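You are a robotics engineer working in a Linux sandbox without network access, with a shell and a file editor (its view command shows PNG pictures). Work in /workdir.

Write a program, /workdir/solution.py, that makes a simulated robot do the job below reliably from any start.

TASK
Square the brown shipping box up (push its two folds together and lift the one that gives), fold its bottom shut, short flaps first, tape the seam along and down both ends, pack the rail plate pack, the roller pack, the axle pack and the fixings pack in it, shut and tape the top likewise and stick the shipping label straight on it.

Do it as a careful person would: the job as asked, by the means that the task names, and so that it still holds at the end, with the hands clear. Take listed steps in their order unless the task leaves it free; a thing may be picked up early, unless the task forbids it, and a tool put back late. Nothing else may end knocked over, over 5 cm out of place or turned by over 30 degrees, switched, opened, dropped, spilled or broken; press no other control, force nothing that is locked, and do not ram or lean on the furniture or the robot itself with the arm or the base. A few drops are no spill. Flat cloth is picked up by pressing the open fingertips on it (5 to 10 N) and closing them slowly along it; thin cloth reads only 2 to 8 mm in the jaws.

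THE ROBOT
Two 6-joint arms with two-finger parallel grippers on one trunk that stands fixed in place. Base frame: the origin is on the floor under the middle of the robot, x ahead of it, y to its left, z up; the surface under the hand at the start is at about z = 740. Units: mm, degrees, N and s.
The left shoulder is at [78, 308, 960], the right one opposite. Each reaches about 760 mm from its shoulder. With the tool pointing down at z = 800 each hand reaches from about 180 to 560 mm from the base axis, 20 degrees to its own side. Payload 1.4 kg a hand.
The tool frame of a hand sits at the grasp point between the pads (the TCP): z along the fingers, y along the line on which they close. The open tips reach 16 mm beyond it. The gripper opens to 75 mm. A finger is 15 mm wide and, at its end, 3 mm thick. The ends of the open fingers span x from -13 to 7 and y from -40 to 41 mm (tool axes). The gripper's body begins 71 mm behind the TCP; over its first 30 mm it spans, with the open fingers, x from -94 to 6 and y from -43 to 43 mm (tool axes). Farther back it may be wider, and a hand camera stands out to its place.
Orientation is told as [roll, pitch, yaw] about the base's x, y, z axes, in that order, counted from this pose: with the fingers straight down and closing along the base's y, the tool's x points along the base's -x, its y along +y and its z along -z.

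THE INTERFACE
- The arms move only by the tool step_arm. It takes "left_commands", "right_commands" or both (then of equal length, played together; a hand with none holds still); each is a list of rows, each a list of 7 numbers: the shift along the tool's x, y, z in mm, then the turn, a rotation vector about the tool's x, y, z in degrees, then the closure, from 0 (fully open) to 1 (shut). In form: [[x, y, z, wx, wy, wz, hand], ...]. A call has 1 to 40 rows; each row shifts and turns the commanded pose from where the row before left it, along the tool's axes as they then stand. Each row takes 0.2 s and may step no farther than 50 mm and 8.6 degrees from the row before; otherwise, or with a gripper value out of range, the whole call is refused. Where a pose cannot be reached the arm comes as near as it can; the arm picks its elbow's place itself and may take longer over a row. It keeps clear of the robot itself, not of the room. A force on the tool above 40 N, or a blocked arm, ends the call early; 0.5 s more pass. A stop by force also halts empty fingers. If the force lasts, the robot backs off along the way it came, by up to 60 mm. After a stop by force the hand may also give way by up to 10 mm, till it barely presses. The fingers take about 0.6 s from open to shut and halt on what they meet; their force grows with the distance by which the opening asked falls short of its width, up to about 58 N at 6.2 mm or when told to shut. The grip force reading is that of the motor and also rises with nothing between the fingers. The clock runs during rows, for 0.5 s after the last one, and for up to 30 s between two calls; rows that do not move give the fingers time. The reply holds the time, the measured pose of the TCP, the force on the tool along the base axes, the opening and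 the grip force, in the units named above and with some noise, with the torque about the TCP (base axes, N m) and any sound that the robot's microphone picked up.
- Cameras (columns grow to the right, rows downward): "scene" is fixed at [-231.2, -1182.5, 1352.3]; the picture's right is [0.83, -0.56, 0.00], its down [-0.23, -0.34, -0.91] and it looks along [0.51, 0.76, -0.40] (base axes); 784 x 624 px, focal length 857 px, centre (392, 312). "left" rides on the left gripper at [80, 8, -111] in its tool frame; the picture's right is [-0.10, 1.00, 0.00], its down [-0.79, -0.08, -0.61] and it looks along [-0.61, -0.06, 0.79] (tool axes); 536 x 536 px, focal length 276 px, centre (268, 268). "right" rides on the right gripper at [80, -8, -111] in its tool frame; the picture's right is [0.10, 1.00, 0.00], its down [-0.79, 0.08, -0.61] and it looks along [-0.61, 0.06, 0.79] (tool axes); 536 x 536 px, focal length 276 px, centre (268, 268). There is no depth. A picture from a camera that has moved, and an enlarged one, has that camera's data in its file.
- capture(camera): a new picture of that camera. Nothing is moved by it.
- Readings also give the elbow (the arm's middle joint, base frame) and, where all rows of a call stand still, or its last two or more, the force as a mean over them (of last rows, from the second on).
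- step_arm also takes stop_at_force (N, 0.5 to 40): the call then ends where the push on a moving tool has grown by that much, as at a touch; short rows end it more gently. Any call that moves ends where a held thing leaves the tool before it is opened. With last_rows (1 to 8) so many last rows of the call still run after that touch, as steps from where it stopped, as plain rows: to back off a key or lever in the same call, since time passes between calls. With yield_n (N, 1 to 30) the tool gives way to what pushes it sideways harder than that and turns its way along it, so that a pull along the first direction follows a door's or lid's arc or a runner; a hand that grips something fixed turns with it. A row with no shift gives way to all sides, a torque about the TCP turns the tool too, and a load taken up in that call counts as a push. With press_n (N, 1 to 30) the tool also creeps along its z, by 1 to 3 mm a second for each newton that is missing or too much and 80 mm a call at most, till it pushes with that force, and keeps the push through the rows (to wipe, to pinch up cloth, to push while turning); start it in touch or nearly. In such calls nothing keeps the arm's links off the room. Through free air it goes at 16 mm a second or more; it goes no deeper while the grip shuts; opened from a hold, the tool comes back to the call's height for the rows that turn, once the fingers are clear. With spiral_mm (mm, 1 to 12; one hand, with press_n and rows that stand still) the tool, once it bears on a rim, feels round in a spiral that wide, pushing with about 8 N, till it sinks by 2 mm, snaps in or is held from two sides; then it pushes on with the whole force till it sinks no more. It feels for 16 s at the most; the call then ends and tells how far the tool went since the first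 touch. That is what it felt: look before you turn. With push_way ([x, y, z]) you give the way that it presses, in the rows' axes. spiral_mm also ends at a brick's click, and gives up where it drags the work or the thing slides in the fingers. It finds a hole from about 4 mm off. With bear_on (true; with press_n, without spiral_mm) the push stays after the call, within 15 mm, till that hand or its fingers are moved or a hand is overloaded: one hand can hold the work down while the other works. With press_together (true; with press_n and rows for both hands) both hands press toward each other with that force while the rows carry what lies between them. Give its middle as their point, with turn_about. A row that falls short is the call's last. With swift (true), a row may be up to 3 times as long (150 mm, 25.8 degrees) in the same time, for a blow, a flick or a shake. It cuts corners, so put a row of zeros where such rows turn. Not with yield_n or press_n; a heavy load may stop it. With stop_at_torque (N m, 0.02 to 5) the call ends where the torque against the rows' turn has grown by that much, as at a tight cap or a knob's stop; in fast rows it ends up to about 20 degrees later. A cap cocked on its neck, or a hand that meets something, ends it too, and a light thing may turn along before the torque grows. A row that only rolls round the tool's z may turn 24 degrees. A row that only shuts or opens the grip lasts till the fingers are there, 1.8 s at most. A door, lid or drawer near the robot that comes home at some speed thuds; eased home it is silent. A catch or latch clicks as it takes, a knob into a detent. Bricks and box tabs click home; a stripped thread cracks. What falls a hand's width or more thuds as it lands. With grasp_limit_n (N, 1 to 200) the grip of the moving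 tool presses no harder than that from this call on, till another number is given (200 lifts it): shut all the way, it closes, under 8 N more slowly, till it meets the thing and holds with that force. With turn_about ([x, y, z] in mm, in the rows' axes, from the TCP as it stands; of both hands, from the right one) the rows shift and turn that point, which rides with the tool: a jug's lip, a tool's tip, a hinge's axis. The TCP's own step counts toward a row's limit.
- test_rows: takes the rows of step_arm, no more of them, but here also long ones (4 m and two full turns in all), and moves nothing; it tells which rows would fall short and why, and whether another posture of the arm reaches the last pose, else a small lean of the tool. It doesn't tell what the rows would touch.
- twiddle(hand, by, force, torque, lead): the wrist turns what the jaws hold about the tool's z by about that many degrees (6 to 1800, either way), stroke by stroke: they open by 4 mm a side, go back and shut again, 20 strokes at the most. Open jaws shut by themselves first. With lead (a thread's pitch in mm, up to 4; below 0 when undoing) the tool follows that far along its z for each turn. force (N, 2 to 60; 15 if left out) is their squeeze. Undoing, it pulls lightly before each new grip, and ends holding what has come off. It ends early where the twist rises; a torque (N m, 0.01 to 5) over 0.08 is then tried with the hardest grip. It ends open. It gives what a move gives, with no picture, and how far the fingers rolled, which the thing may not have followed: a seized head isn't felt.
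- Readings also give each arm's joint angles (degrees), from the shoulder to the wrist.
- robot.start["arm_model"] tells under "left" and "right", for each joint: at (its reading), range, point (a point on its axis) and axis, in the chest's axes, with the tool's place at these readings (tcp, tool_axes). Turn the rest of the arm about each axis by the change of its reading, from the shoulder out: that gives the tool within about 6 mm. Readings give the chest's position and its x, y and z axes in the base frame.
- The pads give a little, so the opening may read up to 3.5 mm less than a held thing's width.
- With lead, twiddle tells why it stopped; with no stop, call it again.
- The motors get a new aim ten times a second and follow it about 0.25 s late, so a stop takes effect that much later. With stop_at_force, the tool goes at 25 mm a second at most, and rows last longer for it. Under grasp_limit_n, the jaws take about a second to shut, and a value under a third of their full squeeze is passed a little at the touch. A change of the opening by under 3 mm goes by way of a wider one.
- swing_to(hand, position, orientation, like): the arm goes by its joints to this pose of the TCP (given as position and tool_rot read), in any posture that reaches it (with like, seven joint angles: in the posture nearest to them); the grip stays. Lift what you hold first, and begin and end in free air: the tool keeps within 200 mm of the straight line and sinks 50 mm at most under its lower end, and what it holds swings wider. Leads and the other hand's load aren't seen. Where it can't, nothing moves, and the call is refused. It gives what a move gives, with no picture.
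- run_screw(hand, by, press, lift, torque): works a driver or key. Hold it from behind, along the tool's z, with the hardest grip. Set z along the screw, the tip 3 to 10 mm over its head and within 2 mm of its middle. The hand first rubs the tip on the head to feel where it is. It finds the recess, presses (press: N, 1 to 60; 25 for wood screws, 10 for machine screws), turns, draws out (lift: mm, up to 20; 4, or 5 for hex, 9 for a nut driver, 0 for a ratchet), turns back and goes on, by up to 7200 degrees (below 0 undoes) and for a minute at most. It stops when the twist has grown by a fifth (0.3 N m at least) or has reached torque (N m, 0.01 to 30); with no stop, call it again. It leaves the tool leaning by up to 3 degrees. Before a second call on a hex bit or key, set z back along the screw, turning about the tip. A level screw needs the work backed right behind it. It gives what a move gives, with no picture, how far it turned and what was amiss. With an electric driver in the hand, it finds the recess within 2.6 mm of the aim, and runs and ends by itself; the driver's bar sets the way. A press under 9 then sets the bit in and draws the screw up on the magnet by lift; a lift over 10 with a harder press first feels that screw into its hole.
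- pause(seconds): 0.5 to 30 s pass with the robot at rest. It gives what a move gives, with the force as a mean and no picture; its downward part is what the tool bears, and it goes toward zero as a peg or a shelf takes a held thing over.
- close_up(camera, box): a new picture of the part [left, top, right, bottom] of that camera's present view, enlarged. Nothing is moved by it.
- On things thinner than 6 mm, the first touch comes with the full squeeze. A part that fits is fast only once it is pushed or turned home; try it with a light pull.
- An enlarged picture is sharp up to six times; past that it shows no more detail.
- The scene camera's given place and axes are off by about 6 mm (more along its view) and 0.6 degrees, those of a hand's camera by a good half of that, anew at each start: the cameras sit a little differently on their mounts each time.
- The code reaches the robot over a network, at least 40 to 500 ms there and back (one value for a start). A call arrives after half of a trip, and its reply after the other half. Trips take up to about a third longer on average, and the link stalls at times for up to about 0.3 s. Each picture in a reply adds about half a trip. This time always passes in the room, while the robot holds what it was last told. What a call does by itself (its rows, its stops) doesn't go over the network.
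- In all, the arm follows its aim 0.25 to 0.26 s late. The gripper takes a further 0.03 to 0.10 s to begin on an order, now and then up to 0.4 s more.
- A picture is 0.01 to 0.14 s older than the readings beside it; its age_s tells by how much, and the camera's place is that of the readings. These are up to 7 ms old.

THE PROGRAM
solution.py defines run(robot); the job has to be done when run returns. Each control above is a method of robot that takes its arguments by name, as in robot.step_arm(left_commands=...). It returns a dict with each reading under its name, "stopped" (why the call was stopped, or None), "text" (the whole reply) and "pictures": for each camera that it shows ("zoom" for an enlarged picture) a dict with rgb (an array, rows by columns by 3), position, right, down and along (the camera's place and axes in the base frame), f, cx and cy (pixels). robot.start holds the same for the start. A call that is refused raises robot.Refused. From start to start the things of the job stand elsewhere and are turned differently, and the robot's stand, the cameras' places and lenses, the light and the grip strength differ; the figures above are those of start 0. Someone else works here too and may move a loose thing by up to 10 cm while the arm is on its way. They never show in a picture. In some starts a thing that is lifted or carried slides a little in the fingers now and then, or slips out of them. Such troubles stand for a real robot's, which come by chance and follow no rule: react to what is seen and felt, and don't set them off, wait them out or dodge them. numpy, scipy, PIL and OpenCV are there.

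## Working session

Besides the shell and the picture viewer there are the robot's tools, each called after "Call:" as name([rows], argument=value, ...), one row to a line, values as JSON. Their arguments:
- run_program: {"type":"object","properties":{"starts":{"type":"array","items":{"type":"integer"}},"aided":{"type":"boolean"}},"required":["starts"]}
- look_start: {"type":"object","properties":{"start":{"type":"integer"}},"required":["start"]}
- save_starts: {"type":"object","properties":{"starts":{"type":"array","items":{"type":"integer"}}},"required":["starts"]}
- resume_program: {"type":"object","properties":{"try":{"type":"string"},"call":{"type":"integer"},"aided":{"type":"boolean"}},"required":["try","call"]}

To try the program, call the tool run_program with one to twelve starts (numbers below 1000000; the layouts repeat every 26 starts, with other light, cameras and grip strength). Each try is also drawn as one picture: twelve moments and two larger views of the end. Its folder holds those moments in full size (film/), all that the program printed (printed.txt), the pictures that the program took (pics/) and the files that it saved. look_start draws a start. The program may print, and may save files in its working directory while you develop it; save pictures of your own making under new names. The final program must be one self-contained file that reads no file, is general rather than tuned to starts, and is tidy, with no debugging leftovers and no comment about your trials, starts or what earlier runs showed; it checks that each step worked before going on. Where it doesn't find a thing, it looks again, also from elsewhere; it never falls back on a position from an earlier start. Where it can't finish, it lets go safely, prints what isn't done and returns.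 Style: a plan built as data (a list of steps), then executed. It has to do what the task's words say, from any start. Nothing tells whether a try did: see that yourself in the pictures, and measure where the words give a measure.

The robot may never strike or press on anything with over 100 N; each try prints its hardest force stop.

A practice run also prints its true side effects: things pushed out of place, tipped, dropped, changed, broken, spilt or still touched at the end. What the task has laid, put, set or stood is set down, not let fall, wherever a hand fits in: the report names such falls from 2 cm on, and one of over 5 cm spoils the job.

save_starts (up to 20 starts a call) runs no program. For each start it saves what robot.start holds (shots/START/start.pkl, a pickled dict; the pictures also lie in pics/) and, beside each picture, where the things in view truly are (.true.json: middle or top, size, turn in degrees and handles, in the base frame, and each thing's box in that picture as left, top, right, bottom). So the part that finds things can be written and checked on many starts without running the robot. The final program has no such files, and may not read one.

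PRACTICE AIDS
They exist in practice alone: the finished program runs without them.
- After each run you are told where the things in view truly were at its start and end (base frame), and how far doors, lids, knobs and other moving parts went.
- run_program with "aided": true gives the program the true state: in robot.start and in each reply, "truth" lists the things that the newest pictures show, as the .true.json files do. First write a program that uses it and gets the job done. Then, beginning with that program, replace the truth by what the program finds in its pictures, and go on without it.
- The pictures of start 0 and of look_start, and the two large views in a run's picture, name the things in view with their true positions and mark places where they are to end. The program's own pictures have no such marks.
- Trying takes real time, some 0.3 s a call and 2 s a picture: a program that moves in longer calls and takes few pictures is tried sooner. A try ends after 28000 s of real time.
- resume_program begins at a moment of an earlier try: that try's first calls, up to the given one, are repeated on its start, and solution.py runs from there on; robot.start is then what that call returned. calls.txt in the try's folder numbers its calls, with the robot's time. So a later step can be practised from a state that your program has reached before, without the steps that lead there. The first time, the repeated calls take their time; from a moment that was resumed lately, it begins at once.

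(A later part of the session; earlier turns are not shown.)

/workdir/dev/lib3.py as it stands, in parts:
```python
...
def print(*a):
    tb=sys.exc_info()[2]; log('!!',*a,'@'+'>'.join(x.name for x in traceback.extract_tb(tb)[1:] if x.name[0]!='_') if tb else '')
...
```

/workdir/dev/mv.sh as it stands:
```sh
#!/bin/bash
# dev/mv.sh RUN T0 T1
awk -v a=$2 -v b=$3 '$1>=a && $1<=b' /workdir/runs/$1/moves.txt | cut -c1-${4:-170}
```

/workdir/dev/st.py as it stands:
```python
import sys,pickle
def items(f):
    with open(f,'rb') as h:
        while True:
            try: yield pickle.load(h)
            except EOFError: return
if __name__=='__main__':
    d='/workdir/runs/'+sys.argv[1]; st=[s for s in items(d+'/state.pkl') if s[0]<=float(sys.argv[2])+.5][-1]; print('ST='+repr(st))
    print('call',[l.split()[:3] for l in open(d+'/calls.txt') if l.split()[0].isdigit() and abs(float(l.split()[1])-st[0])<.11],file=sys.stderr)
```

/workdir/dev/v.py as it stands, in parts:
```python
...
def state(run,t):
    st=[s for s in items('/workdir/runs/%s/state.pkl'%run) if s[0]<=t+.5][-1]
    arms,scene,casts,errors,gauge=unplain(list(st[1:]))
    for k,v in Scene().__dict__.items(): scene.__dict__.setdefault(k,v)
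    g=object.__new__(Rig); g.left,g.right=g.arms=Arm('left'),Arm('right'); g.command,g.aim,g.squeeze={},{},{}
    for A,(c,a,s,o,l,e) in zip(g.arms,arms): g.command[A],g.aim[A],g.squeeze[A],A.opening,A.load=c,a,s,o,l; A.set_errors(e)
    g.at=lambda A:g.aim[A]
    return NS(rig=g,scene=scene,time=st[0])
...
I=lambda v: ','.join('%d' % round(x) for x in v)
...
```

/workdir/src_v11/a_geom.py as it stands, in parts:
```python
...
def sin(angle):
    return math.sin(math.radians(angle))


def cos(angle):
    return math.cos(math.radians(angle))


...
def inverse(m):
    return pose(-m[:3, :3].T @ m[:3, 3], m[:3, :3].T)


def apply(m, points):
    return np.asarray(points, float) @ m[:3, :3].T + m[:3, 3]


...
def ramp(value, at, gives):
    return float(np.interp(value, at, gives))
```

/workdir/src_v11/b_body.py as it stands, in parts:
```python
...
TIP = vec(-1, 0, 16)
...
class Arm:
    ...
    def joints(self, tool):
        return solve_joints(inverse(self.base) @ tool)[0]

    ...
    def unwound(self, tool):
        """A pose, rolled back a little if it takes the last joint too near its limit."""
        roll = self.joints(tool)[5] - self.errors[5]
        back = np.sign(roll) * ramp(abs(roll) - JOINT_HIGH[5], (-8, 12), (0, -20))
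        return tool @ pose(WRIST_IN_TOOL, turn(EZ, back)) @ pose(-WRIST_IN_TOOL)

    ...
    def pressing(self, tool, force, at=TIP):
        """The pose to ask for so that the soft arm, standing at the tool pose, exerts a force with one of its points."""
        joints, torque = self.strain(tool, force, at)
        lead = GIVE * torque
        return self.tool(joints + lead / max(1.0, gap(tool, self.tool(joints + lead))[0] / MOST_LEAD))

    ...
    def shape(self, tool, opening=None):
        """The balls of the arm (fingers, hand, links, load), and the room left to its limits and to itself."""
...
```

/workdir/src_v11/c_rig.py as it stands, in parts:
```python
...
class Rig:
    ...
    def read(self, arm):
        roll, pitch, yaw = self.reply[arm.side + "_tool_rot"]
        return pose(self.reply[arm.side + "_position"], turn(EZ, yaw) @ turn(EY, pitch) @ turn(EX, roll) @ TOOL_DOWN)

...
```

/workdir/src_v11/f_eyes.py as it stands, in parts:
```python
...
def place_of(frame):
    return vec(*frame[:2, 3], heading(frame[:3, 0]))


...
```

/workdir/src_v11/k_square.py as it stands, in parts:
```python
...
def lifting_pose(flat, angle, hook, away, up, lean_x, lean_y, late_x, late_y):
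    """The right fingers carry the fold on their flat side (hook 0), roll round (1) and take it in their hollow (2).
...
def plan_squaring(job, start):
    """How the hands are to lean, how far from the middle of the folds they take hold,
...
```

View /workdir/tmp/m1.png

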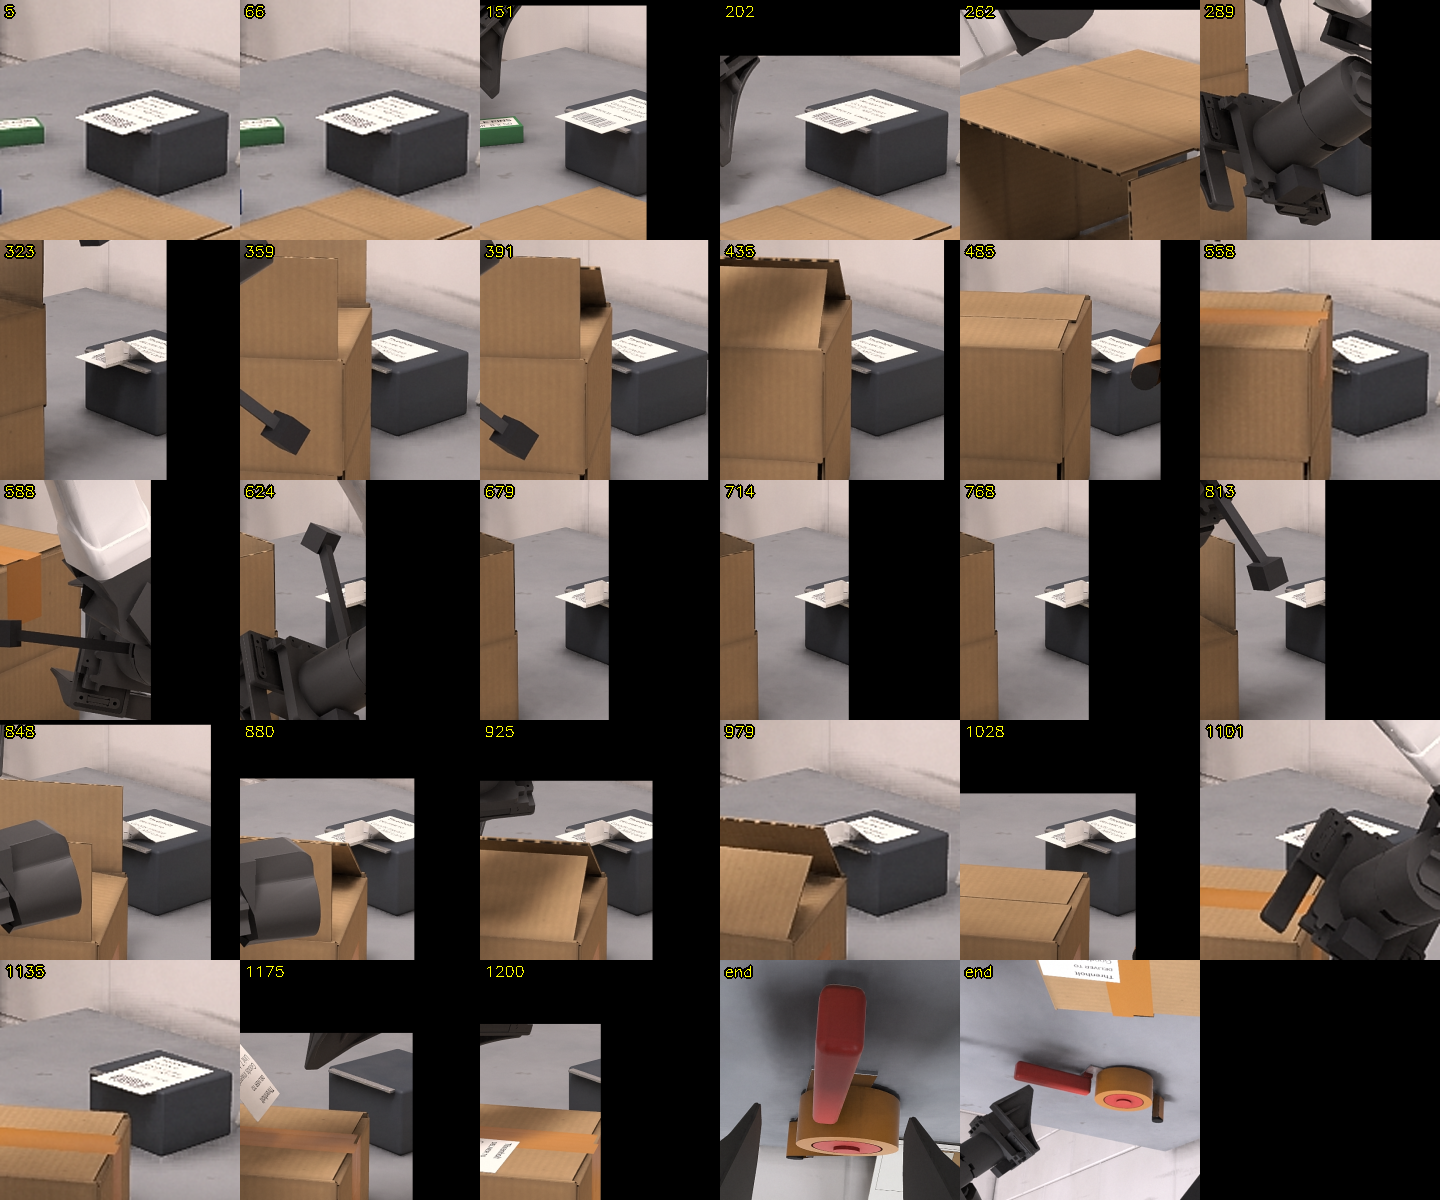

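```bash
cd /workdir && cat src/k_square.py src/l_carry.py; dev/mv.sh 072_start124 186 300 130 | grep -v "raise_to\|pack"
```

```text
# ---------------------------------------------------------------- squaring the box up

TIP_CORNERS = np.array([(x, y, 0) for x in (-7, 7) for y in (-3, 3)], float)
WEDGE = vec(-45, 0, -23)  # the hollow of the fingers' sloping edge
UPRIGHT, OVERBENT = 97, 135


def touching(point, normal, axes):
    """The pose in which the shut fingertips touch a surface at a point."""
    return tip_at(point + normal * np.max(TIP_CORNERS @ axes.T @ -normal), axes)


def rising_fold(angle):
    """Where the right fold is, in the flat box's frame, when the short walls stand at an angle."""
    return vec(HALF_LENGTH + 2 * HALF_WIDTH * cos(angle) + CARD * sin(angle), 0, CARD + (2 * HALF_WIDTH + 2) * sin(angle))


def backing_pose(flat, angle, away, up, lean_y, roll):
    """The left fingertips stand on the table behind the left fold; they lean back as the walls rise, to push at the crease itself."""
    axes = pointing(ramp(angle, (8, 12), (30, 44.5)), lean_y, roll)
    return flat @ touching(vec(FLAT_ENDS[0] - 5 - away, 0, up), EZ, axes)


def lifting_pose(flat, angle, hook, away, up, lean_x, lean_y, late_x, late_y):
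    """The right fingers carry the fold on their flat side (hook 0), roll round (1) and take it in their hollow (2).

    Also tells with which of their points they touch it."""
    rolled, depth = min(hook, 1), ramp(angle, (20, 60), (CARD, 24))
    axes = pointing(lean_x + rolled * (late_x - lean_x), lean_y + rolled * (late_y - lean_y), 90 * rolled)
    beside = vec(-1 - 28 * sin(90 * rolled), (2 + 0.3 * depth) * cos(90 * rolled), TIP[2] - depth)
    contact = beside + (hook - rolled) * (WEDGE - beside)
    return flat @ tip_at(rising_fold(angle) + (away, 0, up + (1 - rolled) * 7 * abs(sin(lean_y))), axes, contact), contact


def plan_squaring(job, start):
    """How the hands are to lean, how far from the middle of the folds they take hold,
    and where the box must be shoved so that it clears the other things when it leans over."""
    left, right = job.rig.arms
    blocks, flat, things = job.scene.blocks("box"), job.scene.box.base, job.scene.blocks("box", "table")
    for shove in range(0, 121, 15):
        shoved = flat @ pose(shove * EX)
        if all(clearances(speckle(panel), things).min() > 10 for angle in (UPRIGHT, 115, OVERBENT) for panel in tube(shoved, angle).blocks()[:3]):
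            break
    for aside in (0, -16, -32):
        backs, lifts = ([((frame @ pose(aside * EY), angle, *stage, 0), blocks + tube(frame, angle).blocks()) for frame, angle, *stage in stages] for stages in (
            [(flat, UPRIGHT, 0), (flat, start, 15), (shoved, UPRIGHT, 0)],
            [(flat, start, 0, 14), (flat, 55, 0, 0), (flat, UPRIGHT, 0, 0), (flat, UPRIGHT, 2, 0), (shoved, OVERBENT, 2, 0), (shoved, 85, 2, 15)]))

        def backing_cases(*lean):
            cases = [(backing_pose(*stage, *lean), near) for stage, near in backs]
            return cases + [(left.pressing(tool, push * flat[:3, 0] - 8 * EZ), []) for tool, _ in cases[:2] for push in (6, 16)]

        backing, left_room = best_posture(left, backing_cases, [(-28, 5, 35), (-8, 0, 8)])
        lifting, right_room = best_posture(right, lambda *lean: [(right.unwound(lifting_pose(*stage, *lean)[0]), near) for stage, near in lifts],
                                           [(-4, 0, 4), (-10, 12, 35), (-22, 0, 15), (-15, 0, 15)])
        yield min(left_room, right_room), backing, lifting, pose(aside * EY), shove
        if min(left_room, right_room) > 6:
            return


def square_box(job):
    """Pushes the two folds together, lifts the right one, and holds the walls past square until their creases have set."""
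    rig, scene = job.rig, job.scene
    left, right = rig.arms
    clear_work_place(job)
    flat, start = scene.box.base, min(88 - scene.box.skew, 85)
    room, back_lean, lift_lean, aside, shove = max(plan_squaring(job, start), key=lambda plan: plan[0])
    if room < -8:
        raise Trouble("there is no room to square the box up")

    def backing(angle, away=0, up=0):
        return backing_pose(flat @ aside, angle, away, up, *back_lean)

    def lifting(angle, hook=0, push=0, down=0, away=0, up=0):
        tool, contact = lifting_pose(flat @ aside, angle, hook, away - ramp(push, (10, 20), (0, 20)), up, *lift_lean)
        return right.pressing(right.unwound(tool), -push * flat[:3, 0] - down * EZ, contact)

    def squeeze(*stages):
        rig.move({left: [left.pressing(backing(angle), 0.8 * push * flat[:3, 0] - ramp(push, (3, 12), (3, 8)) * EZ)
                         for angle, _, push, _ in stages], right: [lifting(*stage) for stage in stages]}, speed=80, spin=40, rest=1)

    def sweep(angles):
        squeeze(*[(angle, 0, ramp(angle, (12, 18, 30, 50, 70), (19, 15, 10, 6.5, 4.5)), 0) for angle in angles if angle > start])

    def raise_to(angles):
        sweep(angles)
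        got, wanted = (norm(apply(inverse(flat), tips)[::2] - (FLAT_ENDS[0], 0)) for tips in (rig.tip(right), apply(lifting(angles[-1]), TIP)))
        if got > wanted + 7:
            sweep(range(angles[-1], 10, -5))
        if not -30 < got - wanted <= 7:
            raise Trouble("the fold has not risen as it should")

    rig.travel(left, backing(start, 15 + start / 3, 50), scene.blocks(), 0)
    rig.travel(right, lifting(start, away=14, up=60), scene.blocks(), 0)
    flat = expect_box(job).base
    scene.doubts = [tube(flat, angle) for angle in (0, 20, 45, 70, 90)]
    rig.move({left: [backing(start, 12, 4), backing(start, 0, 2)], right: [lifting(start, away=14), lifting(start, away=6, up=-1)]}, speed=60)
    if start < 8:
        squeeze((0, 0, 0, 1), (0, 0, 12, 1.5), (8, 0, 16, 0), *[(angle, 0, 19, 0) for angle in range(8, 13)])
        rig.wait(2)
    if start < 45:
        raise_to(range(15, 51, 5))
    raise_to((*range(55, 95, 5), UPRIGHT))
    squeeze(*[(UPRIGHT, hook, 4, 0) for hook in (0.25, 0.5, 0.75, 1)])
    right.opening = 55
    squeeze((UPRIGHT, 1, 4, 0), (UPRIGHT, 2, 4, 2))
    if shove:
        rig.move({left: left.pressing(backing(UPRIGHT, 2, 10), 4 * flat[:3, 0])})
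        flat = flat @ pose(shove * EX)
        rig.move({left: left.pressing(backing(UPRIGHT, 2, 10), 5 * flat[:3, 0]), right: lifting(UPRIGHT, 2, 4, 2)}, speed=60)
    scene.box = tube(flat, 88)
    rig.move({right: [lifting(UPRIGHT + 5, 2, 4.5, 3), lifting(UPRIGHT + 5, 2, 4, 6)]}, rest=1)
    rig.move({left: [backing(UPRIGHT, 2, 5), backing(UPRIGHT, 34, 55)], right: [rig.aim[right], lifting(110, 2, 3.5, 6.5)]})
    rig.travel(left, lookout(left), scene.blocks("box") + tube(flat, 112).blocks())
    rig.move({right: [lifting(angle, 2, ramp(angle, (110, OVERBENT), (3.5, 1.5)), 6.5) for angle in range(110, OVERBENT + 1, 5)]}, speed=60, rest=1)
    rig.wait(20)
    rig.move({right: [lifting(angle, 2) for angle in range(OVERBENT, 84, -5)] + [lifting(80, 2, away=15), lifting(80, 2, away=30, up=50)]}, speed=80, rest=1)
    if abs(see_box(job).skew) > 8:
        raise Trouble("the box does not stay square")


# ---------------------------------------------------------------- carrying and turning the box
# The box hangs between the shut left fingertips, a pivot, and the open right ones, which turn it.

CLAMP_FORCE, CLAMP_POINT, TUMBLE_HEIGHTS = 9.5, vec(6, 0, 16), vec(190, 215, 240)


def pivot_pose(axle, away, lean_x, lean_y, roll):
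    return axle @ touching(vec(-END_WALL - away, 0, -5), -EX, pointing(lean_x, lean_y, roll))


def fork_pose(axle, away, cone, sweep):
    across = vec(0, cos(sweep), -sin(sweep))
    along, side = across * sin(cone) - EX * cos(cone), -across * cos(cone) - EX * sin(cone)
    return axle @ tip_at((END_WALL + away) * EX, np.column_stack([side, np.cross(along, side), along]), CLAMP_POINT)


def carry_stages(scene, box, goal, tumble):
    """The stages of a move of the box, as frames on its axle with its turn, and the room that the box has on its way."""
    toward_top = 26 * EY * (box.turns > 1)  # the hands have more room so, when the box stands on its bottom
    first, last = (state.frame @ pose(state.height * EZ + turn(EX, -90 * state.turns) @ toward_top) for state in (box, box.moved(goal, tumble)))
    hull, things = moved_balls(inverse(first) @ box.middle, box.hull()), scene.blocks("box", "table")
    for lifted in TABLE + TUMBLE_HEIGHTS - norm(toward_top) if tumble else first[2, 3] + (vec(22, 100) if box.turns % 3 else vec(4)):
        high = [shifted(axle, (lifted - axle[2, 3]) * EZ) for axle in (first, last)]
        stages = [(first, 0.0), *((blend(*high, share), 90 * share * tumble) for share in np.linspace(0, 1, 7)), (last, 90.0 * tumble)]
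        rooms = [min(clearances(moved_balls(axle @ pose(rot=turn(EX, lag - turned)), hull), things).min() for lag in {0, most_lag * tumble})
                 for (axle, turned), most_lag in zip(stages, (0, *[7.5] * 7, 3.5))]
        if min(rooms) > min(10, rooms[0] - 3, rooms[-1] - 3):
            break
    return stages, min(rooms[-1], min(rooms[1:]) + max(0, 15 - rooms[0]))


def plan_carry(job, box, goal, tumble):
    """The stages of a move of the box, the hands' poses for them, and the room left."""
    left, right = job.rig.arms
    after, blocks = box.moved(goal, tumble), job.scene.blocks("box")
    stages, box_room = carry_stages(job.scene, box, goal, tumble)
    checks = [(stages[i], away, blocks + state.blocks()) for i, state in ((0, box), (-1, after)) for away in (0, 40)]
    checks += [(stages[i], 0, blocks) for i in (1, 4, 7)]

    def fork_cases(cone, sweep):
        for (axle, turned), away, near in checks:
            tool = fork_pose(axle, away, cone, sweep + turned)
            yield tool, near
            if near is blocks:
                yield right.pressing(tool, -CLAMP_FORCE * axle[:3, 0]), []

    pivot, left_room = best_posture(left, lambda *lean: [(pivot_pose(axle, away, *lean), near) for (axle, _), away, near in checks],
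                                    [(38, 50, 62), (-25, 15, 45), (-50, 0, 50)], tries=40)
    sweeps = (65, 80, 110) if box.turns == 3 else (-15, 60 - 40 * tumble, 110)
    (cone, sweep), right_room = best_posture(right, fork_cases, [(22, 32, 42 if tumble else 82), sweeps], 75, tries=40)

    def hands(stage, away=0.0, force=0.0):
        axle, turned = stage
        return {left: left.pressing(pivot_pose(axle, away, *pivot), force * axle[:3, 0]),
                right: right.pressing(fork_pose(axle, away, cone, sweep + turned), -force * axle[:3, 0], CLAMP_POINT)}

    return stages, hands, min(left_room, right_room, box_room)


def together(moments):
    """Turns a list of poses by arm into lists of poses by arm."""
    return {arm: [moment[arm] for moment in moments] for arm in moments[0]}


def carry_box(job, goal, tumble=False):
    rig, scene, box = job.rig, job.scene, job.scene.box
    stages, hands, room = plan_carry(job, box, goal, tumble)
    if room < -6:
        raise Trouble("there is no room to move the box")
    for arm, tool in hands(stages[0], 40).items():
        rig.travel(arm, tool, scene.blocks(), 75 * (arm is rig.right))
    box, scene.box_home = expect_box(job), goal
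    stages = carry_stages(scene, box, goal, tumble)[0]
    rig.move(together([hands(stages[0]), hands(stages[0], 0, CLAMP_FORCE)]), speed=60, rest=1)
    scene.doubts = [box, box.moved(goal, tumble)]
    rig.move(together([hands(stage, 0, CLAMP_FORCE) for stage in stages[1:-1]]), speed=90, spin=22)
    axle, turned = stages[-1]
    rig.move(hands((shifted(axle, -2 * EZ), turned), 0, CLAMP_FORCE), speed=60, rest=1)
    rig.move(together([hands(stages[-1]), hands(stages[-1], 40)]), speed=60, rest=1)
    scene.box, scene.doubts = box.moved(goal, tumble), [box.moved(goal)] * tumble
    if see_box(job).turns != box.turns + tumble or strayed(goal, scene.box.frame, 35, 12):
        raise Trouble("the box has not arrived")


def box_places(scene, usual, shifts, skews):
    """Places for the box round a usual one, the best first; it may overhang the table's edge a little."""
    places = [(max(usual[0], scene.front_edge + 85) + dx, usual[1] + dy, usual[2] + skew) for dx, dy, skew in itertools.product(range(-60, 31, 15), shifts, skews)]
    places = [place for place in places if place[0] >= scene.front_edge + 40]
    places.sort(key=lambda place: norm((vec(*place) - usual) * (1, 1, 4)) + 2 * max(0, scene.front_edge + 85 - place[0]))
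    return [flat_pose(x, y, TABLE, yaw) for x, y, yaw in places]


def first_with_room(places, *measures):
    """The first place that has ample room by all measures, the cheapest of which comes first, or else the one with most."""
    best, most, ample = None, -8.0, 14.0
    for place in places:
        room = 99.0
        for measure in measures:
            if room > most + 2:
                room, ample = min(room, measure(place)), ample - (measure is measures[-1])
        if room > most + 2:
            best, most = place, room
        if most > ample:
            break
    if best is None:
        raise Trouble("there is no place with room for this")
    return best


def tumble_start(job, goal, places):
    """Where the box is slid first, so that there is room to roll it and it need not be held in the air for a long way."""
    box = job.scene.box
    nearby = [blend(box.frame, goal, share) for share in (0.7, 0.55, 0.42, 0.3)]

    def sliding_room(place):
        return carry_stages(job.scene, box, place, False)[1]

    def rolling_room(place):
        return plan_carry(job, box.moved(place), goal, True)[2]

    if rolling_room(box.frame) < 1:
        return first_with_room(nearby + places, sliding_room, rolling_room)
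    if gap(box.frame, goal)[0] < 175:
        return box.frame
    return next((place for place in nearby if sliding_room(place) > 12 and rolling_room(place) > 1), box.frame)


def turn_box(job, turns):
    """Rolls the box away from the robot, a quarter turn at a time, to where the hands can reach into it."""
    scene = job.scene
    while scene.box.turns < turns:
        if scene.box.turns == 0 and scene.box.skew > 15:
            square_box(job)
        box, places = scene.box, box_places(scene, (365, -20, -92), range(-140, 61, 20), (0, -8, 8))
        goal = first_with_room(places, lambda place: 490 - norm(place[:2, 3] - ARM_BASE["left"][:2]) if box.turns == 2 else 99,
                               lambda place: carry_stages(scene, box.moved(place), place, True)[1],
                               lambda place: plan_carry(job, box.moved(place), place, True)[2])
        start = tumble_start(job, goal, places)
        if strayed(box.frame, start, 12, 5):
            carry_box(job, start)
        carry_box(job, goal, True)


187 travel L -477,-136,55 F0,1,-3 
187   in_hand  fixi -1,0,0 0,-1,0
189 release_p L -477,-135,18 F1,1,-1 
190 settle L -478,-135,16 F0,1,-2 
191 release_p L -478,-135,7 F-1,-1,3 
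191 release_p L -478,-135,8 F1,0,2 
193 jaws L -478,-135,8 F1,-1,1 
194 == square_box (465)
200 travel L -229,0,57 F0,-1,1 
202 travel R 223,-2,63 F-1,-1,0 
202   box 3 T0 506,-282,-90 s88 0,0,0,0  q0.90/1.5 
206 square_bo L -127,0,9 F1,2,-1 R 301,1,1 F0,0,0 
210 squeeze L -127,-1,4 F-14,0,8 R 270,4,35 F14,0,1 
216 squeeze L -129,1,3 F-6,1,5 R 229,5,117 F5,2,1 
218 squeeze L -130,1,3 F-3,1,2 R 102,4,154 F3,1,2 
222 squeeze L -129,1,3 F-3,1,3 R 116,7,156 F1,-2,2 
224 squeeze L -125,-2,3 F-2,0,3 R 130,5,149 F1,-1,6 
225 square_bo L -124,-3,6 F-2,-1,-1 
228 square_bo L 5,-10,22 F-5,-4,0 R 250,3,136 F1,-1,2 
229 square_bo R 113,-5,117 F0,-2,1 
230 square_bo L -162,-1,53 F1,3,0 R 93,-6,105 F1,0,1 
234 travel L -575,-149,347 F0,0,2 
237 square_bo R 42,-9,69 F1,2,1 
262 square_bo R 227,-3,110 F-3,-6,-1 
262   box 3 T0 513,-288,-89 s-4 0,0,0,0  q0.93/2.2 
262 == turn_box 1 (536)
271 travel L -166,-1,86 F-2,-1,1 
276 travel R 166,4,83 F-5,-4,2 
276   box 2 T0 512,-290,-89 s-3 0,0,0,0  q1.00/4.1 
279 carry_box L -120,-2,91 F-9,-1,0 R 124,3,82 F8,0,-1 
286 carry_box L -392,-110,183 F-7,0,-2 R -147,-116,186 F7,0,1 
287 carry_box L -391,-107,144 F-9,0,4 R -146,-117,135 F7,0,3 
290 carry_box L -438,-101,131 F0,0,0 R -105,-122,131 F-1,0,-1 
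290   box 2 T1 398,-38,-93 s-2 0,0,0,0  q0.07/8.2 
290 == fold_short_flaps (567)
290   choose left 24 55,28,2,86,0
294 travel L -163,-1,240 F0,-2,1 
294   choose right 24 51,29,2,90,-1
```

```bash
cd /workdir && cat > tmp/r2.py <<'EOF'
import sys,glob,re,math
for d in sorted(glob.glob('/workdir/runs/07[02]*')):
    L=open(d+'/moves.txt').read().splitlines()
    for i,l in enumerate(L):
        if '== square_box' in l:
            B=[];sh=0;bad='';R=[]
            for m in L[i+1:]:
                if ' == ' in m: break
                if re.search(r' box \d+ T',m): B.append(list(map(int,m.split()[4].split(',')))+[m.split()[5]])
                k=re.search(r'square_bo L (\S+) F\S+ R (\S+)',m)
                if k and int(k[1].split(',')[0])>-118: sh=k[1]
                k=re.search(r'square_bo R (\S+)',m)
                if k: R.append(k[1])
                if '!! Tr' in m: bad='FAIL'
            if len(B)>1 and not bad:
                a,b=B[0],B[-1]; c,s=math.cos(math.radians(a[2])),math.sin(math.radians(a[2]))
                print(d[-12:],a[3],'moved u',round((b[0]-a[0])*c+(b[1]-a[1])*s+85),'v',round(-(b[0]-a[0])*s+(b[1]-a[1])*c),'yaw',b[2]-a[2],'left tip',sh,b[3],R)
EOF
python3 tmp/r2.py
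```

```text
070_start119 s88 moved u -25 v -3 yaw -1 left tip 0 s-3 ['116,0,119', '47,-8,68', '226,0,177']
/070_start80 s88 moved u -21 v 5 yaw 0 left tip 0 s-1 ['116,-3,121', '44,-9,73', '225,-1,183']
/070_start82 s88 moved u -16 v -11 yaw -3 left tip 0 s1 ['122,7,130', '46,-3,77', '227,-1,181']
/070_start87 s88 moved u 107 v -10 yaw 1 left tip 6,-21,24 s-1 ['122,-17,126', '49,-24,77', '226,-16,179']
/070_start88 s88 moved u 48 v 17 yaw 1 left tip -57,-39,22 s-1 ['121,-32,126', '51,-40,75', '226,-33,181']
/070_start89 s88 moved u 51 v 0 yaw 1 left tip -41,-7,17 s-4 ['115,-2,121', '45,-9,70', '225,-1,184']
/070_start91 s88 moved u -5 v -12 yaw 0 left tip -100,-7,9 s-3 ['117,4,126', '49,-6,71', '227,-1,181']
/070_start92 s88 moved u 10 v 1 yaw 0 left tip -88,-6,17 s-1 ['116,-2,122', '45,-8,73', '225,-1,184']
/070_start94 s88 moved u -19 v 7 yaw 2 left tip 0 s0 ['116,-5,121', '43,-8,75', '225,-4,184']
/070_start95 s88 moved u -24 v 8 yaw 1 left tip 0 s-3 ['116,-2,120', '45,-9,70', '226,4,182']
/070_start96 s88 moved u 16 v -6 yaw 0 left tip -92,-2,20 s0 ['122,0,128', '47,-5,79', '227,-1,182']
072_start106 s88 moved u -22 v 4 yaw 1 left tip 0 s-1 ['116,-4,122', '44,-8,73', '225,0,184']
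072_start108 s88 moved u -16 v -2 yaw 1 left tip 0 s0 ['120,2,127', '46,-7,76', '226,-2,179']
072_start111 s88 moved u 12 v 8 yaw -2 left tip -87,-8,26 s0 ['114,-27,120', '41,-24,76', '223,-28,183']
072_start115 s88 moved u 52 v -2 yaw -1 left tip -49,-3,12 s-2 ['115,-3,121', '47,-7,71', '225,-2,182']
072_start120 s88 moved u -19 v 6 yaw 2 left tip 0 s1 ['116,-5,122', '43,-8,76', '225,-6,184']
072_start121 s88 moved u -22 v 4 yaw 0 left tip 0 s-2 ['115,-3,118', '46,-8,71', '227,7,184']
072_start122 s88 moved u 15 v -3 yaw 0 left tip -90,-2,18 s0 ['121,0,125', '46,-7,78', '226,0,180']
072_start124 s88 moved u 91 v 7 yaw 1 left tip 5,-10,22 s-4 ['113,-5,117', '42,-9,69', '227,-3,110']
072_start125 s88 moved u -23 v -1 yaw 1 left tip 0 s-3 ['115,-1,123', '43,-10,73', '222,-14,109']
072_start127 s88 moved u -6 v 3 yaw 1 left tip -103,-1,23 s-4 ['117,-6,123', '43,-8,77', '223,-8,179']
072_start142 s88 moved u -24 v 3 yaw 2 left tip 0 s0 ['114,-4,121', '42,-8,74', '226,-4,185']
072_start145 s88 moved u -27 v 0 yaw -1 left tip 0 s-3 ['116,-3,119', '46,-8,68', '224,2,178']
```

```bash
cd /workdir && dev/mv.sh 072_start125 172 200 150 | grep -v "pack"; dev/mv.sh 072_start125 300 332 150 | grep -v "pack";  dev/mv.sh 072_start125 420 480 150 | grep -v "pack"; grep -h "box\|Trouble" runs/072_start127/log.txt | awk '$1>250 && $1<400' | cut -c1-130;  grep -h "box\|Trouble" runs/072_start142/log.txt | awk '$1>240 && $1<330' | cut -c1-130; grep -h "box\|Trouble" runs/072_start121/log.txt | awk '$1>225 && $1<300' | cut -c1-130
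```

```text
176 travel L -228,1,55 F-1,1,0 
179 travel R 224,0,65 F-1,-1,-1 
179   box 3 T0 519,-201,-63 s88 0,0,0,0  q0.92/1.3 
184 square_bo L -127,0,7 F-1,-2,0 R 303,-1,1 F5,5,0 
189 squeeze L -127,-1,5 F-14,-1,8 R 274,1,37 F12,-1,0 
195 squeeze L -129,0,4 F-4,0,5 R 257,11,128 F8,0,3 
198 squeeze L -128,-1,5 F-15,-1,9 R 272,5,55 F12,-1,2 
198 !! Trouble: the fold has not risen as it should @square_box>raise_to
198 == let_go (473)
198 == ease_off 0 (473)
200 ease_off L -213,0,5 F-1,0,-1 R 192,2,54 F0,0,0 
308 travel L -226,4,56 F-1,0,1 
313 travel R 210,-13,44 F2,1,2 
313   box 3 T0 518,-193,-62 s88 0,0,0,0  q0.92/1.4 
318 square_bo L -126,2,7 F-1,-1,1 R 300,1,1 F4,3,1 
323 squeeze L -128,2,5 F-13,0,8 R 273,0,37 F12,-2,0 
328 squeeze L -129,2,4 F-7,0,6 R 256,12,129 F10,1,2 
331 squeeze L -128,2,5 F-15,0,9 R 271,4,56 F11,-1,1 
331 !! Trouble: the fold has not risen as it should @square_box>raise_to
331 == let_go (665)
331 == ease_off 0 (665)
420 squeeze L -129,1,5 F-15,-1,10 R 270,6,57 F12,0,2 
420 !! Trouble: the fold has not risen as it should @square_box>raise_to
420 == let_go (791)
420 == ease_off 0 (791)
422 ease_off L -215,2,5 F-2,0,2 R 192,3,54 F1,-2,0 
426 travel L -462,73,354 F1,0,0 
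429 travel R 124,-279,343 F0,0,0 
429 == look_again (796)
429   box 3 T0 519,-176,-61 s88 0,0,0,0  q0.06/3.3 
429 == see_gun (803)
429   gun 3 761,-470,33  q0.95/2.5
446 travel L -454,69,355 F0,1,-1 
447 travel R 131,-286,343 F0,0,1 
453 travel L -372,-50,396 F1,1,0 
456 travel R -41,-184,381 F0,0,0 
466 travel L -453,23,316 F-1,0,0 
471 travel R -58,-178,328 F0,0,0 
471 == square_box (877)
288   box 2 T0 369,-253,-82 s-4 0,0,0,0  q0.96/3.6 
288 == turn_box 1 (587)
307   box 2 T0 369,-256,-79 s-3 0,0,0,0  q0.90/4.2 
317   box 2 T0 321,-141,-83 s-2 0,0,0,0  q0.83/5.4 
322   box 2 NONE q0.23/17.8 []
322   box 3 NONE q0.87/14.9 []
322 !! Trouble: the box is not to be seen @turn_box>carry_box>expect_box>see_box>seek
332   box 3 T0 322,-144,-86 s0 0,0,0,0  q0.99/2.5 
332 == turn_box 1 (665)
350   box 2 NONE q0.66/20.0 []
350   box 3 T0 345,-134,-84 s0 0,0,0,0  q0.86/3.4 
350 !! Trouble: the box is no longer where it was @turn_box>carry_box>expect_box
360   box 3 T0 323,-143,-86 s0 0,0,0,0  q0.99/2.5 
360 == turn_box 1 (720)
376   box 2 T0 324,-140,-84 s0 0,0,0,0  q1.00/11.0 
390   box 2 T1 351,-26,-82 s0 0,0,0,0  q0.15/23.1 
249   box 2 T0 455,-260,-83 s1 0,0,0,0  q0.90/3.3 
258   box 2 T0 418,-188,-84 s1 0,0,0,0  q0.96/3.4 
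263   box 2 T0 418,-187,-84 s1 0,0,0,0  q0.92/3.2 
277   box 2 T1 333,-25,-94 s1 0,0,0,0  q0.01/28.9 
288   box 3 T1 331,-20,-86 s2 0,0,0,0  q0.76/1.3 
288 !! Trouble: the box is no longer where it was @fold_short_flaps>expect_box
298   box 3 T1 331,-26,-88 s2 0,0,0,0  q0.47/3.4 
313   box 3 T1 331,-22,-86 s2 0,0,0,0  q0.65/1.3 
247   box 3 T1 439,-22,-90 s0 90,90,0,0  q0.76/1.3 
247 == set_box_askew 25.0 (495)
260   box 2 T1 443,-28,-91 s-1 90,90,0,0  q0.78/2.1 
271   box 2 NONE q0.16/4.0 []
271   box 3 NONE q0.23/4.2 []
280   box 3 T1 445,-186,-52 s1 90,90,0,0  q0.86/1.6 
290   box 2 T1 442,-185,-52 s0 90,90,0,0  q0.96/1.3 
```

```bash
cd /workdir && dev/mv.sh 072_start125 471 660 150 | grep -v "pack\|travel\|gun\|ease\|let_go"; cat > tmp/a.py <<'EOF'
exec(open('dev/v.py').read())
for t in (179,480):
  job=state('072_start125',t)
  flat=job.scene.box.base; print(place_of(job.scene.box.frame)); right=job.rig.right; print(right.errors.round(1))
  for room,b,l,aside,shove in plan_squaring(job,0): print(room,b.round(),l.round(),aside[1,3],shove)
  for angle in (12,18,30,40,50,60,70,90):
    push=ramp(angle, (12, 18, 30, 50, 70), (19, 15, 10, 6.5, 4.5))
    tool,c=lifting_pose(flat@aside,angle,0,-ramp(push,(10,20),(0,20)),0,*l)
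    P=right.pressing(right.unwound(tool),-push*flat[:3,0],c)
    print(angle,I(apply(inverse(flat)@tool,TIP)),I(right.joints(tool)-right.errors[:6]),I(right.joints(P)-right.errors[:6]),round(right.shape(tool)[1]),round(right.shape(P)[1]))
EOF
python3 tmp/a.py
```

```text
471 == square_box (877)
491   box 3 T0 515,-176,-61 s88 0,0,0,0  q0.92/1.3 
496 square_bo L -128,1,7 F-1,0,1 R 301,0,0 F2,1,1 
501 squeeze L -128,0,5 F-17,0,11 R 273,-1,36 F13,0,1 
506 squeeze L -130,0,4 F-6,0,6 R 256,10,128 F9,1,2 
509 squeeze L -128,1,5 F-17,-2,9 R 268,4,56 F9,-2,1 
509 !! Trouble: the fold has not risen as it should @square_box>raise_to
518 == look_again (912)
518   box 3 T0 517,-167,-62 s87 0,0,0,0  q0.06/4.1 
561 == square_box (1006)
582   box 3 T0 514,-167,-62 s88 0,0,0,0  q0.92/1.4 
587 square_bo L -128,1,6 F-2,-2,1 R 300,-1,0 F2,3,0 
592 squeeze L -127,1,5 F-16,1,10 R 270,0,40 F12,0,1 
597 squeeze L -129,1,5 F-6,0,7 R 226,7,122 F5,1,1 
600 squeeze L -129,1,5 F-5,-1,6 R 92,5,152 F1,1,0 
604 squeeze L -129,1,5 F-6,-1,6 R 113,5,156 F0,-1,0 
606 squeeze L -129,1,5 F-6,0,6 R 128,4,150 F1,-1,6 
608 square_bo R 115,-1,123 F1,3,2 
609 square_bo L -161,1,53 F1,3,-4 R 94,-7,107 F2,2,2 
616 square_bo R 43,-10,73 F1,-1,2 
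642 square_bo R 222,-14,109 F-1,0,0 
642   box 3 T0 462,-72,-61 s-3 0,0,0,0  q0.83/2.0 
642 == turn_box 1 (1092)
656   box 2 T0 461,-73,-61 s-2 0,0,0,0  q0.94/5.0 
660 carry_box L -124,2,88 F-11,-1,2 R 124,2,83 F9,0,0 
[ 520.1 -200.6  -62.7]
[ 0.1 -0.4 -0.1  0.9 -1.6  1.6  4.4  2.5 -1.9  0.1 -0.4  0.   1.4  2.2  9.5  0.3 -0.2 -0.1]
6.627211241663963 [-2.  8.] [ 0. 23.  3.  0.] 0.0 0
12 272,1,39 -9,62,55,45,15,-36 -5,63,56,55,25,-33 14 15
18 276,1,56 -10,62,51,49,15,-36 -6,62,53,59,25,-33 12 13
30 274,3,84 -9,61,47,54,15,-36 -6,61,48,62,23,-33 8 9
40 259,5,104 -8,58,48,55,14,-34 -5,58,49,62,21,-32 9 10
50 240,7,121 -6,54,51,56,14,-33 -4,54,52,60,19,-31 12 12
60 217,9,133 -4,50,55,55,13,-30 -2,50,56,59,17,-29 14 15
70 191,9,146 -1,46,60,54,12,-28 1,46,60,57,16,-27 19 19
90 133,9,156 6,39,70,50,10,-22 7,39,70,52,14,-21 28 29
[ 519.  -175.5  -61.4]
[ 0.1 -0.4 -0.1  0.9 -1.6  1.6  4.4  2.5 -1.9  0.1 -0.4  0.   1.4  2.2  9.5  0.3 -0.2 -0.1]
6.709560166252191 [-2.  8.] [ 0. 22.  2.  0.] 0.0 0
12 272,1,39 -6,63,53,46,13,-34 -2,64,54,56,24,-31 13 14
18 276,1,56 -6,63,49,50,13,-35 -2,63,51,60,24,-32 10 11
30 274,3,84 -6,62,44,56,13,-34 -3,62,45,64,22,-32 7 8
40 259,5,104 -5,59,46,57,13,-33 -2,59,47,63,20,-31 8 8
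50 240,7,120 -3,55,49,57,12,-31 0,55,49,62,18,-29 10 10
60 217,9,133 0,52,52,57,12,-29 1,52,53,60,16,-27 12 13
70 191,9,145 2,47,57,56,11,-26 4,48,57,58,14,-25 16 16
90 133,9,156 9,41,67,52,8,-20 10,41,67,54,12,-19 25 25
```

```bash
cd /workdir && cat > tmp/r3.py <<'EOF'
import sys,glob,re,math
for d in sorted(glob.glob('/workdir/runs/069*')+glob.glob('/workdir/runs/07[02]*')):
    L=open(d+'/moves.txt').read().splitlines()
    for i,l in enumerate(L):
        if '== square_box' in l:
            B=[];bad='';S=[]
            for m in L[i+1:]:
                if ' == ' in m: break
                if re.search(r' box \d+ T',m): B.append(m.split()[4])
                if ' squeeze' in m or 'square_bo L' in m: S.append(' '.join(m.split()[2:]))
                if '!! Tr' in m: bad='FAIL'
            if len(S)>1: print(d[-12:].replace('_start',':').strip('/'),B[0],'|',S[0].split('R')[1],'|',S[1],bad)
EOF
python3 tmp/r3.py
```

```text
069:101 382,-340,-83 |  302,1,1 F2,1,-1 | t0/0/?/0 | L -125,2,5 F-13,0,8 R 274,4,36 F13,0,0 | W14 t0/0/0/? 383,-329,764,-82 
069:116 457,-370,-84 |  302,0,0 F3,4,0 | L -129,-3,2 F-13,1,7 R 270,3,35 F13,0,1 | W7 458,-355,764,-84 
069:76 420,-256,-71 |  306,1,2 F2,1,2 | t0/0/?/? | L -127,2,5 F-14,0,8 R 272,4,37 F15,-1,1 | W14 t0/0/0/? 417,-245,764,-72 
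069:77 388,-302,-89 |  302,-1,1 F2,2,2 | t0/0/?/? | L -127,1,4 F-15,1,9 R 271,-1,35 F15,-1,1 | W14 390,-290,764,-90 
069:78 472,-318,-62 |  305,0,2 F7,4,-1 | t0/0/?/0 | L -124,5,4 F-9,-1,5 R 277,2,40 F13,-1,1 | W15 472,-311,766,-62 
069:79 448,-226,-66 |  303,1,0 F2,2,1 | L -124,1,4 F-13,0,7 R 275,1,39 F13,-1,2 | W15 t0/0/0/? 445,-221,767,-67 
069:81 389,-255,-63 |  303,0,1 F5,2,1 | t0/0/?/? | L -124,6,3 F-13,0,6 R 275,3,38 F12,-1,2 | W14 392,-246,766,-64 
069:83 428,-304,-90 |  302,-1,1 F3,2,0 | t0/0/?/? | L -127,-2,3 F-14,1,8 R 270,4,38 F15,0,2 | W14 t0/0/0/? 430,-292,765,-90 
069:84 491,-305,-90 |  304,1,1 F3,4,0 | t0/0/?/? | L -125,2,3 F-12,2,8 R 268,1,36 F15,-2,1 | W14 491,-290,764,-90 
069:86 420,-328,-83 |  302,0,1 F0,0,1 | t0/0/?/? | L -122,-1,5 F-14,1,9 R 275,7,37 F15,0,2 | W14 t0/0/0/? 422,-319,765,-83 
069:97 494,-250,-90 |  300,-1,1 F1,2,0 | t0/0/?/? | L -126,-4,2 F-14,1,8 R 267,-2,35 F15,0,2 | W13 494,-236,764,-91 
069:98 505,-281,-90 |  302,1,1 F1,4,2 | b0/0/0/0 t0/0/?/? | L -127,0,5 F-13,1,8 R 267,2,35 F16,1,1 | W14 511,-267,764,-91 
070:119 518,-171,-96 |  300,1,3 F1,-1,0 | t0/0/?/? | L -124,-4,2 F-14,0,8 R 271,4,38 F17,1,1 | W14 520,-157,765,-96 
070:80 456,-230,-74 |  302,0,2 F4,4,0 | t0/0/?/? | L -127,2,4 F-14,0,8 R 275,6,39 F15,-1,1 | W14 457,-219,765,-75 
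070:82 343,-199,-86 |  300,1,2 F0,-1,1 | b0/0/0/? t0/?/0/? 342,-199,747,-86 | L -131,-1,3 F-17,-1,9 R 267,7,40 F16,-1,3 | W15 346,-183,766,-86 
070:85 396,-303,-70 |  303,-29,2 F2,1,1 | t0/0/?/? 397,-303,747,-70 | L -123,-27,4 F-11,0,7 R 280,-23,44 F14,0,0 | W16 399,-297,767,-69 FAIL
070:87 419,-286,-100 |  304,2,1 F2,0,3 | L -122,-1,39 F-18,-13,22 R 206,-43,29 F6,-2,0 | b0/0/?/0 t0/0/?/0 417,-204,760,-109 FAIL
070:87 423,-217,-106 |  298,-15,4 F0,1,0 | b0/0/0/0 | L -121,-24,2 F-12,1,6 R 274,-26,36 F20,-3,2 | W13 421,-207,764,-107 
070:88 426,-154,-100 |  301,-30,2 F0,0,1 | L -130,-36,5 F-17,-1,11 R 263,-26,40 F17,0,2 | W14 442,-138,766,-101 
070:89 513,-206,-93 |  299,1,1 F1,0,1 | L -126,0,2 F-15,1,7 R 269,3,37 F15,1,2 | W14 519,-193,765,-94 
070:91 449,-178,-105 |  299,2,3 F0,0,0 | L -129,0,0 F-15,-2,7 R 262,7,39 F15,-1,2 | W14 457,-159,765,-104 
070:92 488,-244,-89 |  301,0,2 F1,1,0 | t0/0/?/? | L -125,-2,3 F-14,2,8 R 268,-2,37 F15,1,2 | W14 491,-231,766,-91 
070:94 436,-299,-76 |  302,0,1 F2,1,2 | t0/0/?/0 | L -124,6,3 F-13,1,6 R 274,2,38 F14,-2,2 | W15 t0/0/0/? 438,-290,766,-77 
070:95 506,-211,-83 |  303,0,1 F2,2,1 | t0/0/?/? | L -125,1,4 F-15,2,7 R 270,2,37 F15,-1,2 | W14 b0/0/0/? t0/0/0/? 508,-199,765,-84 
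070:96 344,-254,-90 |  305,1,2 F1,1,2 | t0/0/?/? | L -130,-2,4 F-15,0,9 R 269,6,39 F16,0,2 | W14 347,-239,765,-89 
072:106 455,-231,-75 |  302,0,2 F2,1,1 | L -127,-1,4 F-14,1,6 R 274,9,40 F14,0,2 
072:108 340,-199,-86 |  304,1,2 F2,0,2 | L -131,3,3 F-20,0,13 R 267,4,38 F18,-1,2 
072:111 398,-302,-69 |  302,-13,5 F4,1,0 | L -127,-11,6 F-14,0,9 R 276,-13,42 F12,0,1 
072:115 510,-206,-93 |  301,1,3 F0,0,0 | L -127,-1,2 F-15,0,8 R 266,6,39 F15,0,2 
072:120 437,-302,-76 |  304,0,1 F2,2,2 | L -125,6,4 F-12,0,7 R 275,0,37 F14,0,1 
072:121 504,-209,-83 |  302,1,1 F2,1,1 | L -125,1,4 F-14,2,7 R 270,4,37 F15,0,1 
072:122 344,-253,-90 |  304,1,1 F2,1,2 | L -127,-1,3 F-16,-1,9 R 270,3,37 F18,0,3 
072:124 506,-282,-90 |  301,1,1 F0,0,0 | L -127,-1,4 F-14,0,8 R 270,4,35 F14,0,1 
072:125 519,-201,-63 |  303,-1,1 F5,5,0 | L -127,-1,5 F-14,-1,8 R 274,1,37 F12,-1,0 FAIL
072:125 518,-193,-62 |  300,1,1 F4,3,1 | L -128,2,5 F-13,0,8 R 273,0,37 F12,-2,0 FAIL
072:125 517,-185,-62 |  301,0,1 F3,3,1 | L -129,0,6 F-15,2,8 R 273,0,36 F13,0,-1 FAIL
072:125 515,-176,-61 |  301,0,0 F2,1,1 | L -128,0,5 F-17,0,11 R 273,-1,36 F13,0,1 FAIL
072:125 514,-167,-62 |  300,-1,0 F2,3,0 | L -127,1,5 F-16,1,10 R 270,0,40 F12,0,1 
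072:127 377,-344,-83 |  302,1,0 F2,2,-1 | L -126,-1,4 F-17,-2,8 R 273,2,36 F13,0,3 
072:142 460,-370,-84 |  304,0,1 F2,2,1 | L -127,-2,3 F-15,0,8 R 270,1,34 F14,0,1 
072:145 514,-171,-96 |  300,0,2 F0,-4,0 | L -128,-2,2 F-15,4,7 R 267,0,36 F15,-1,2 
```

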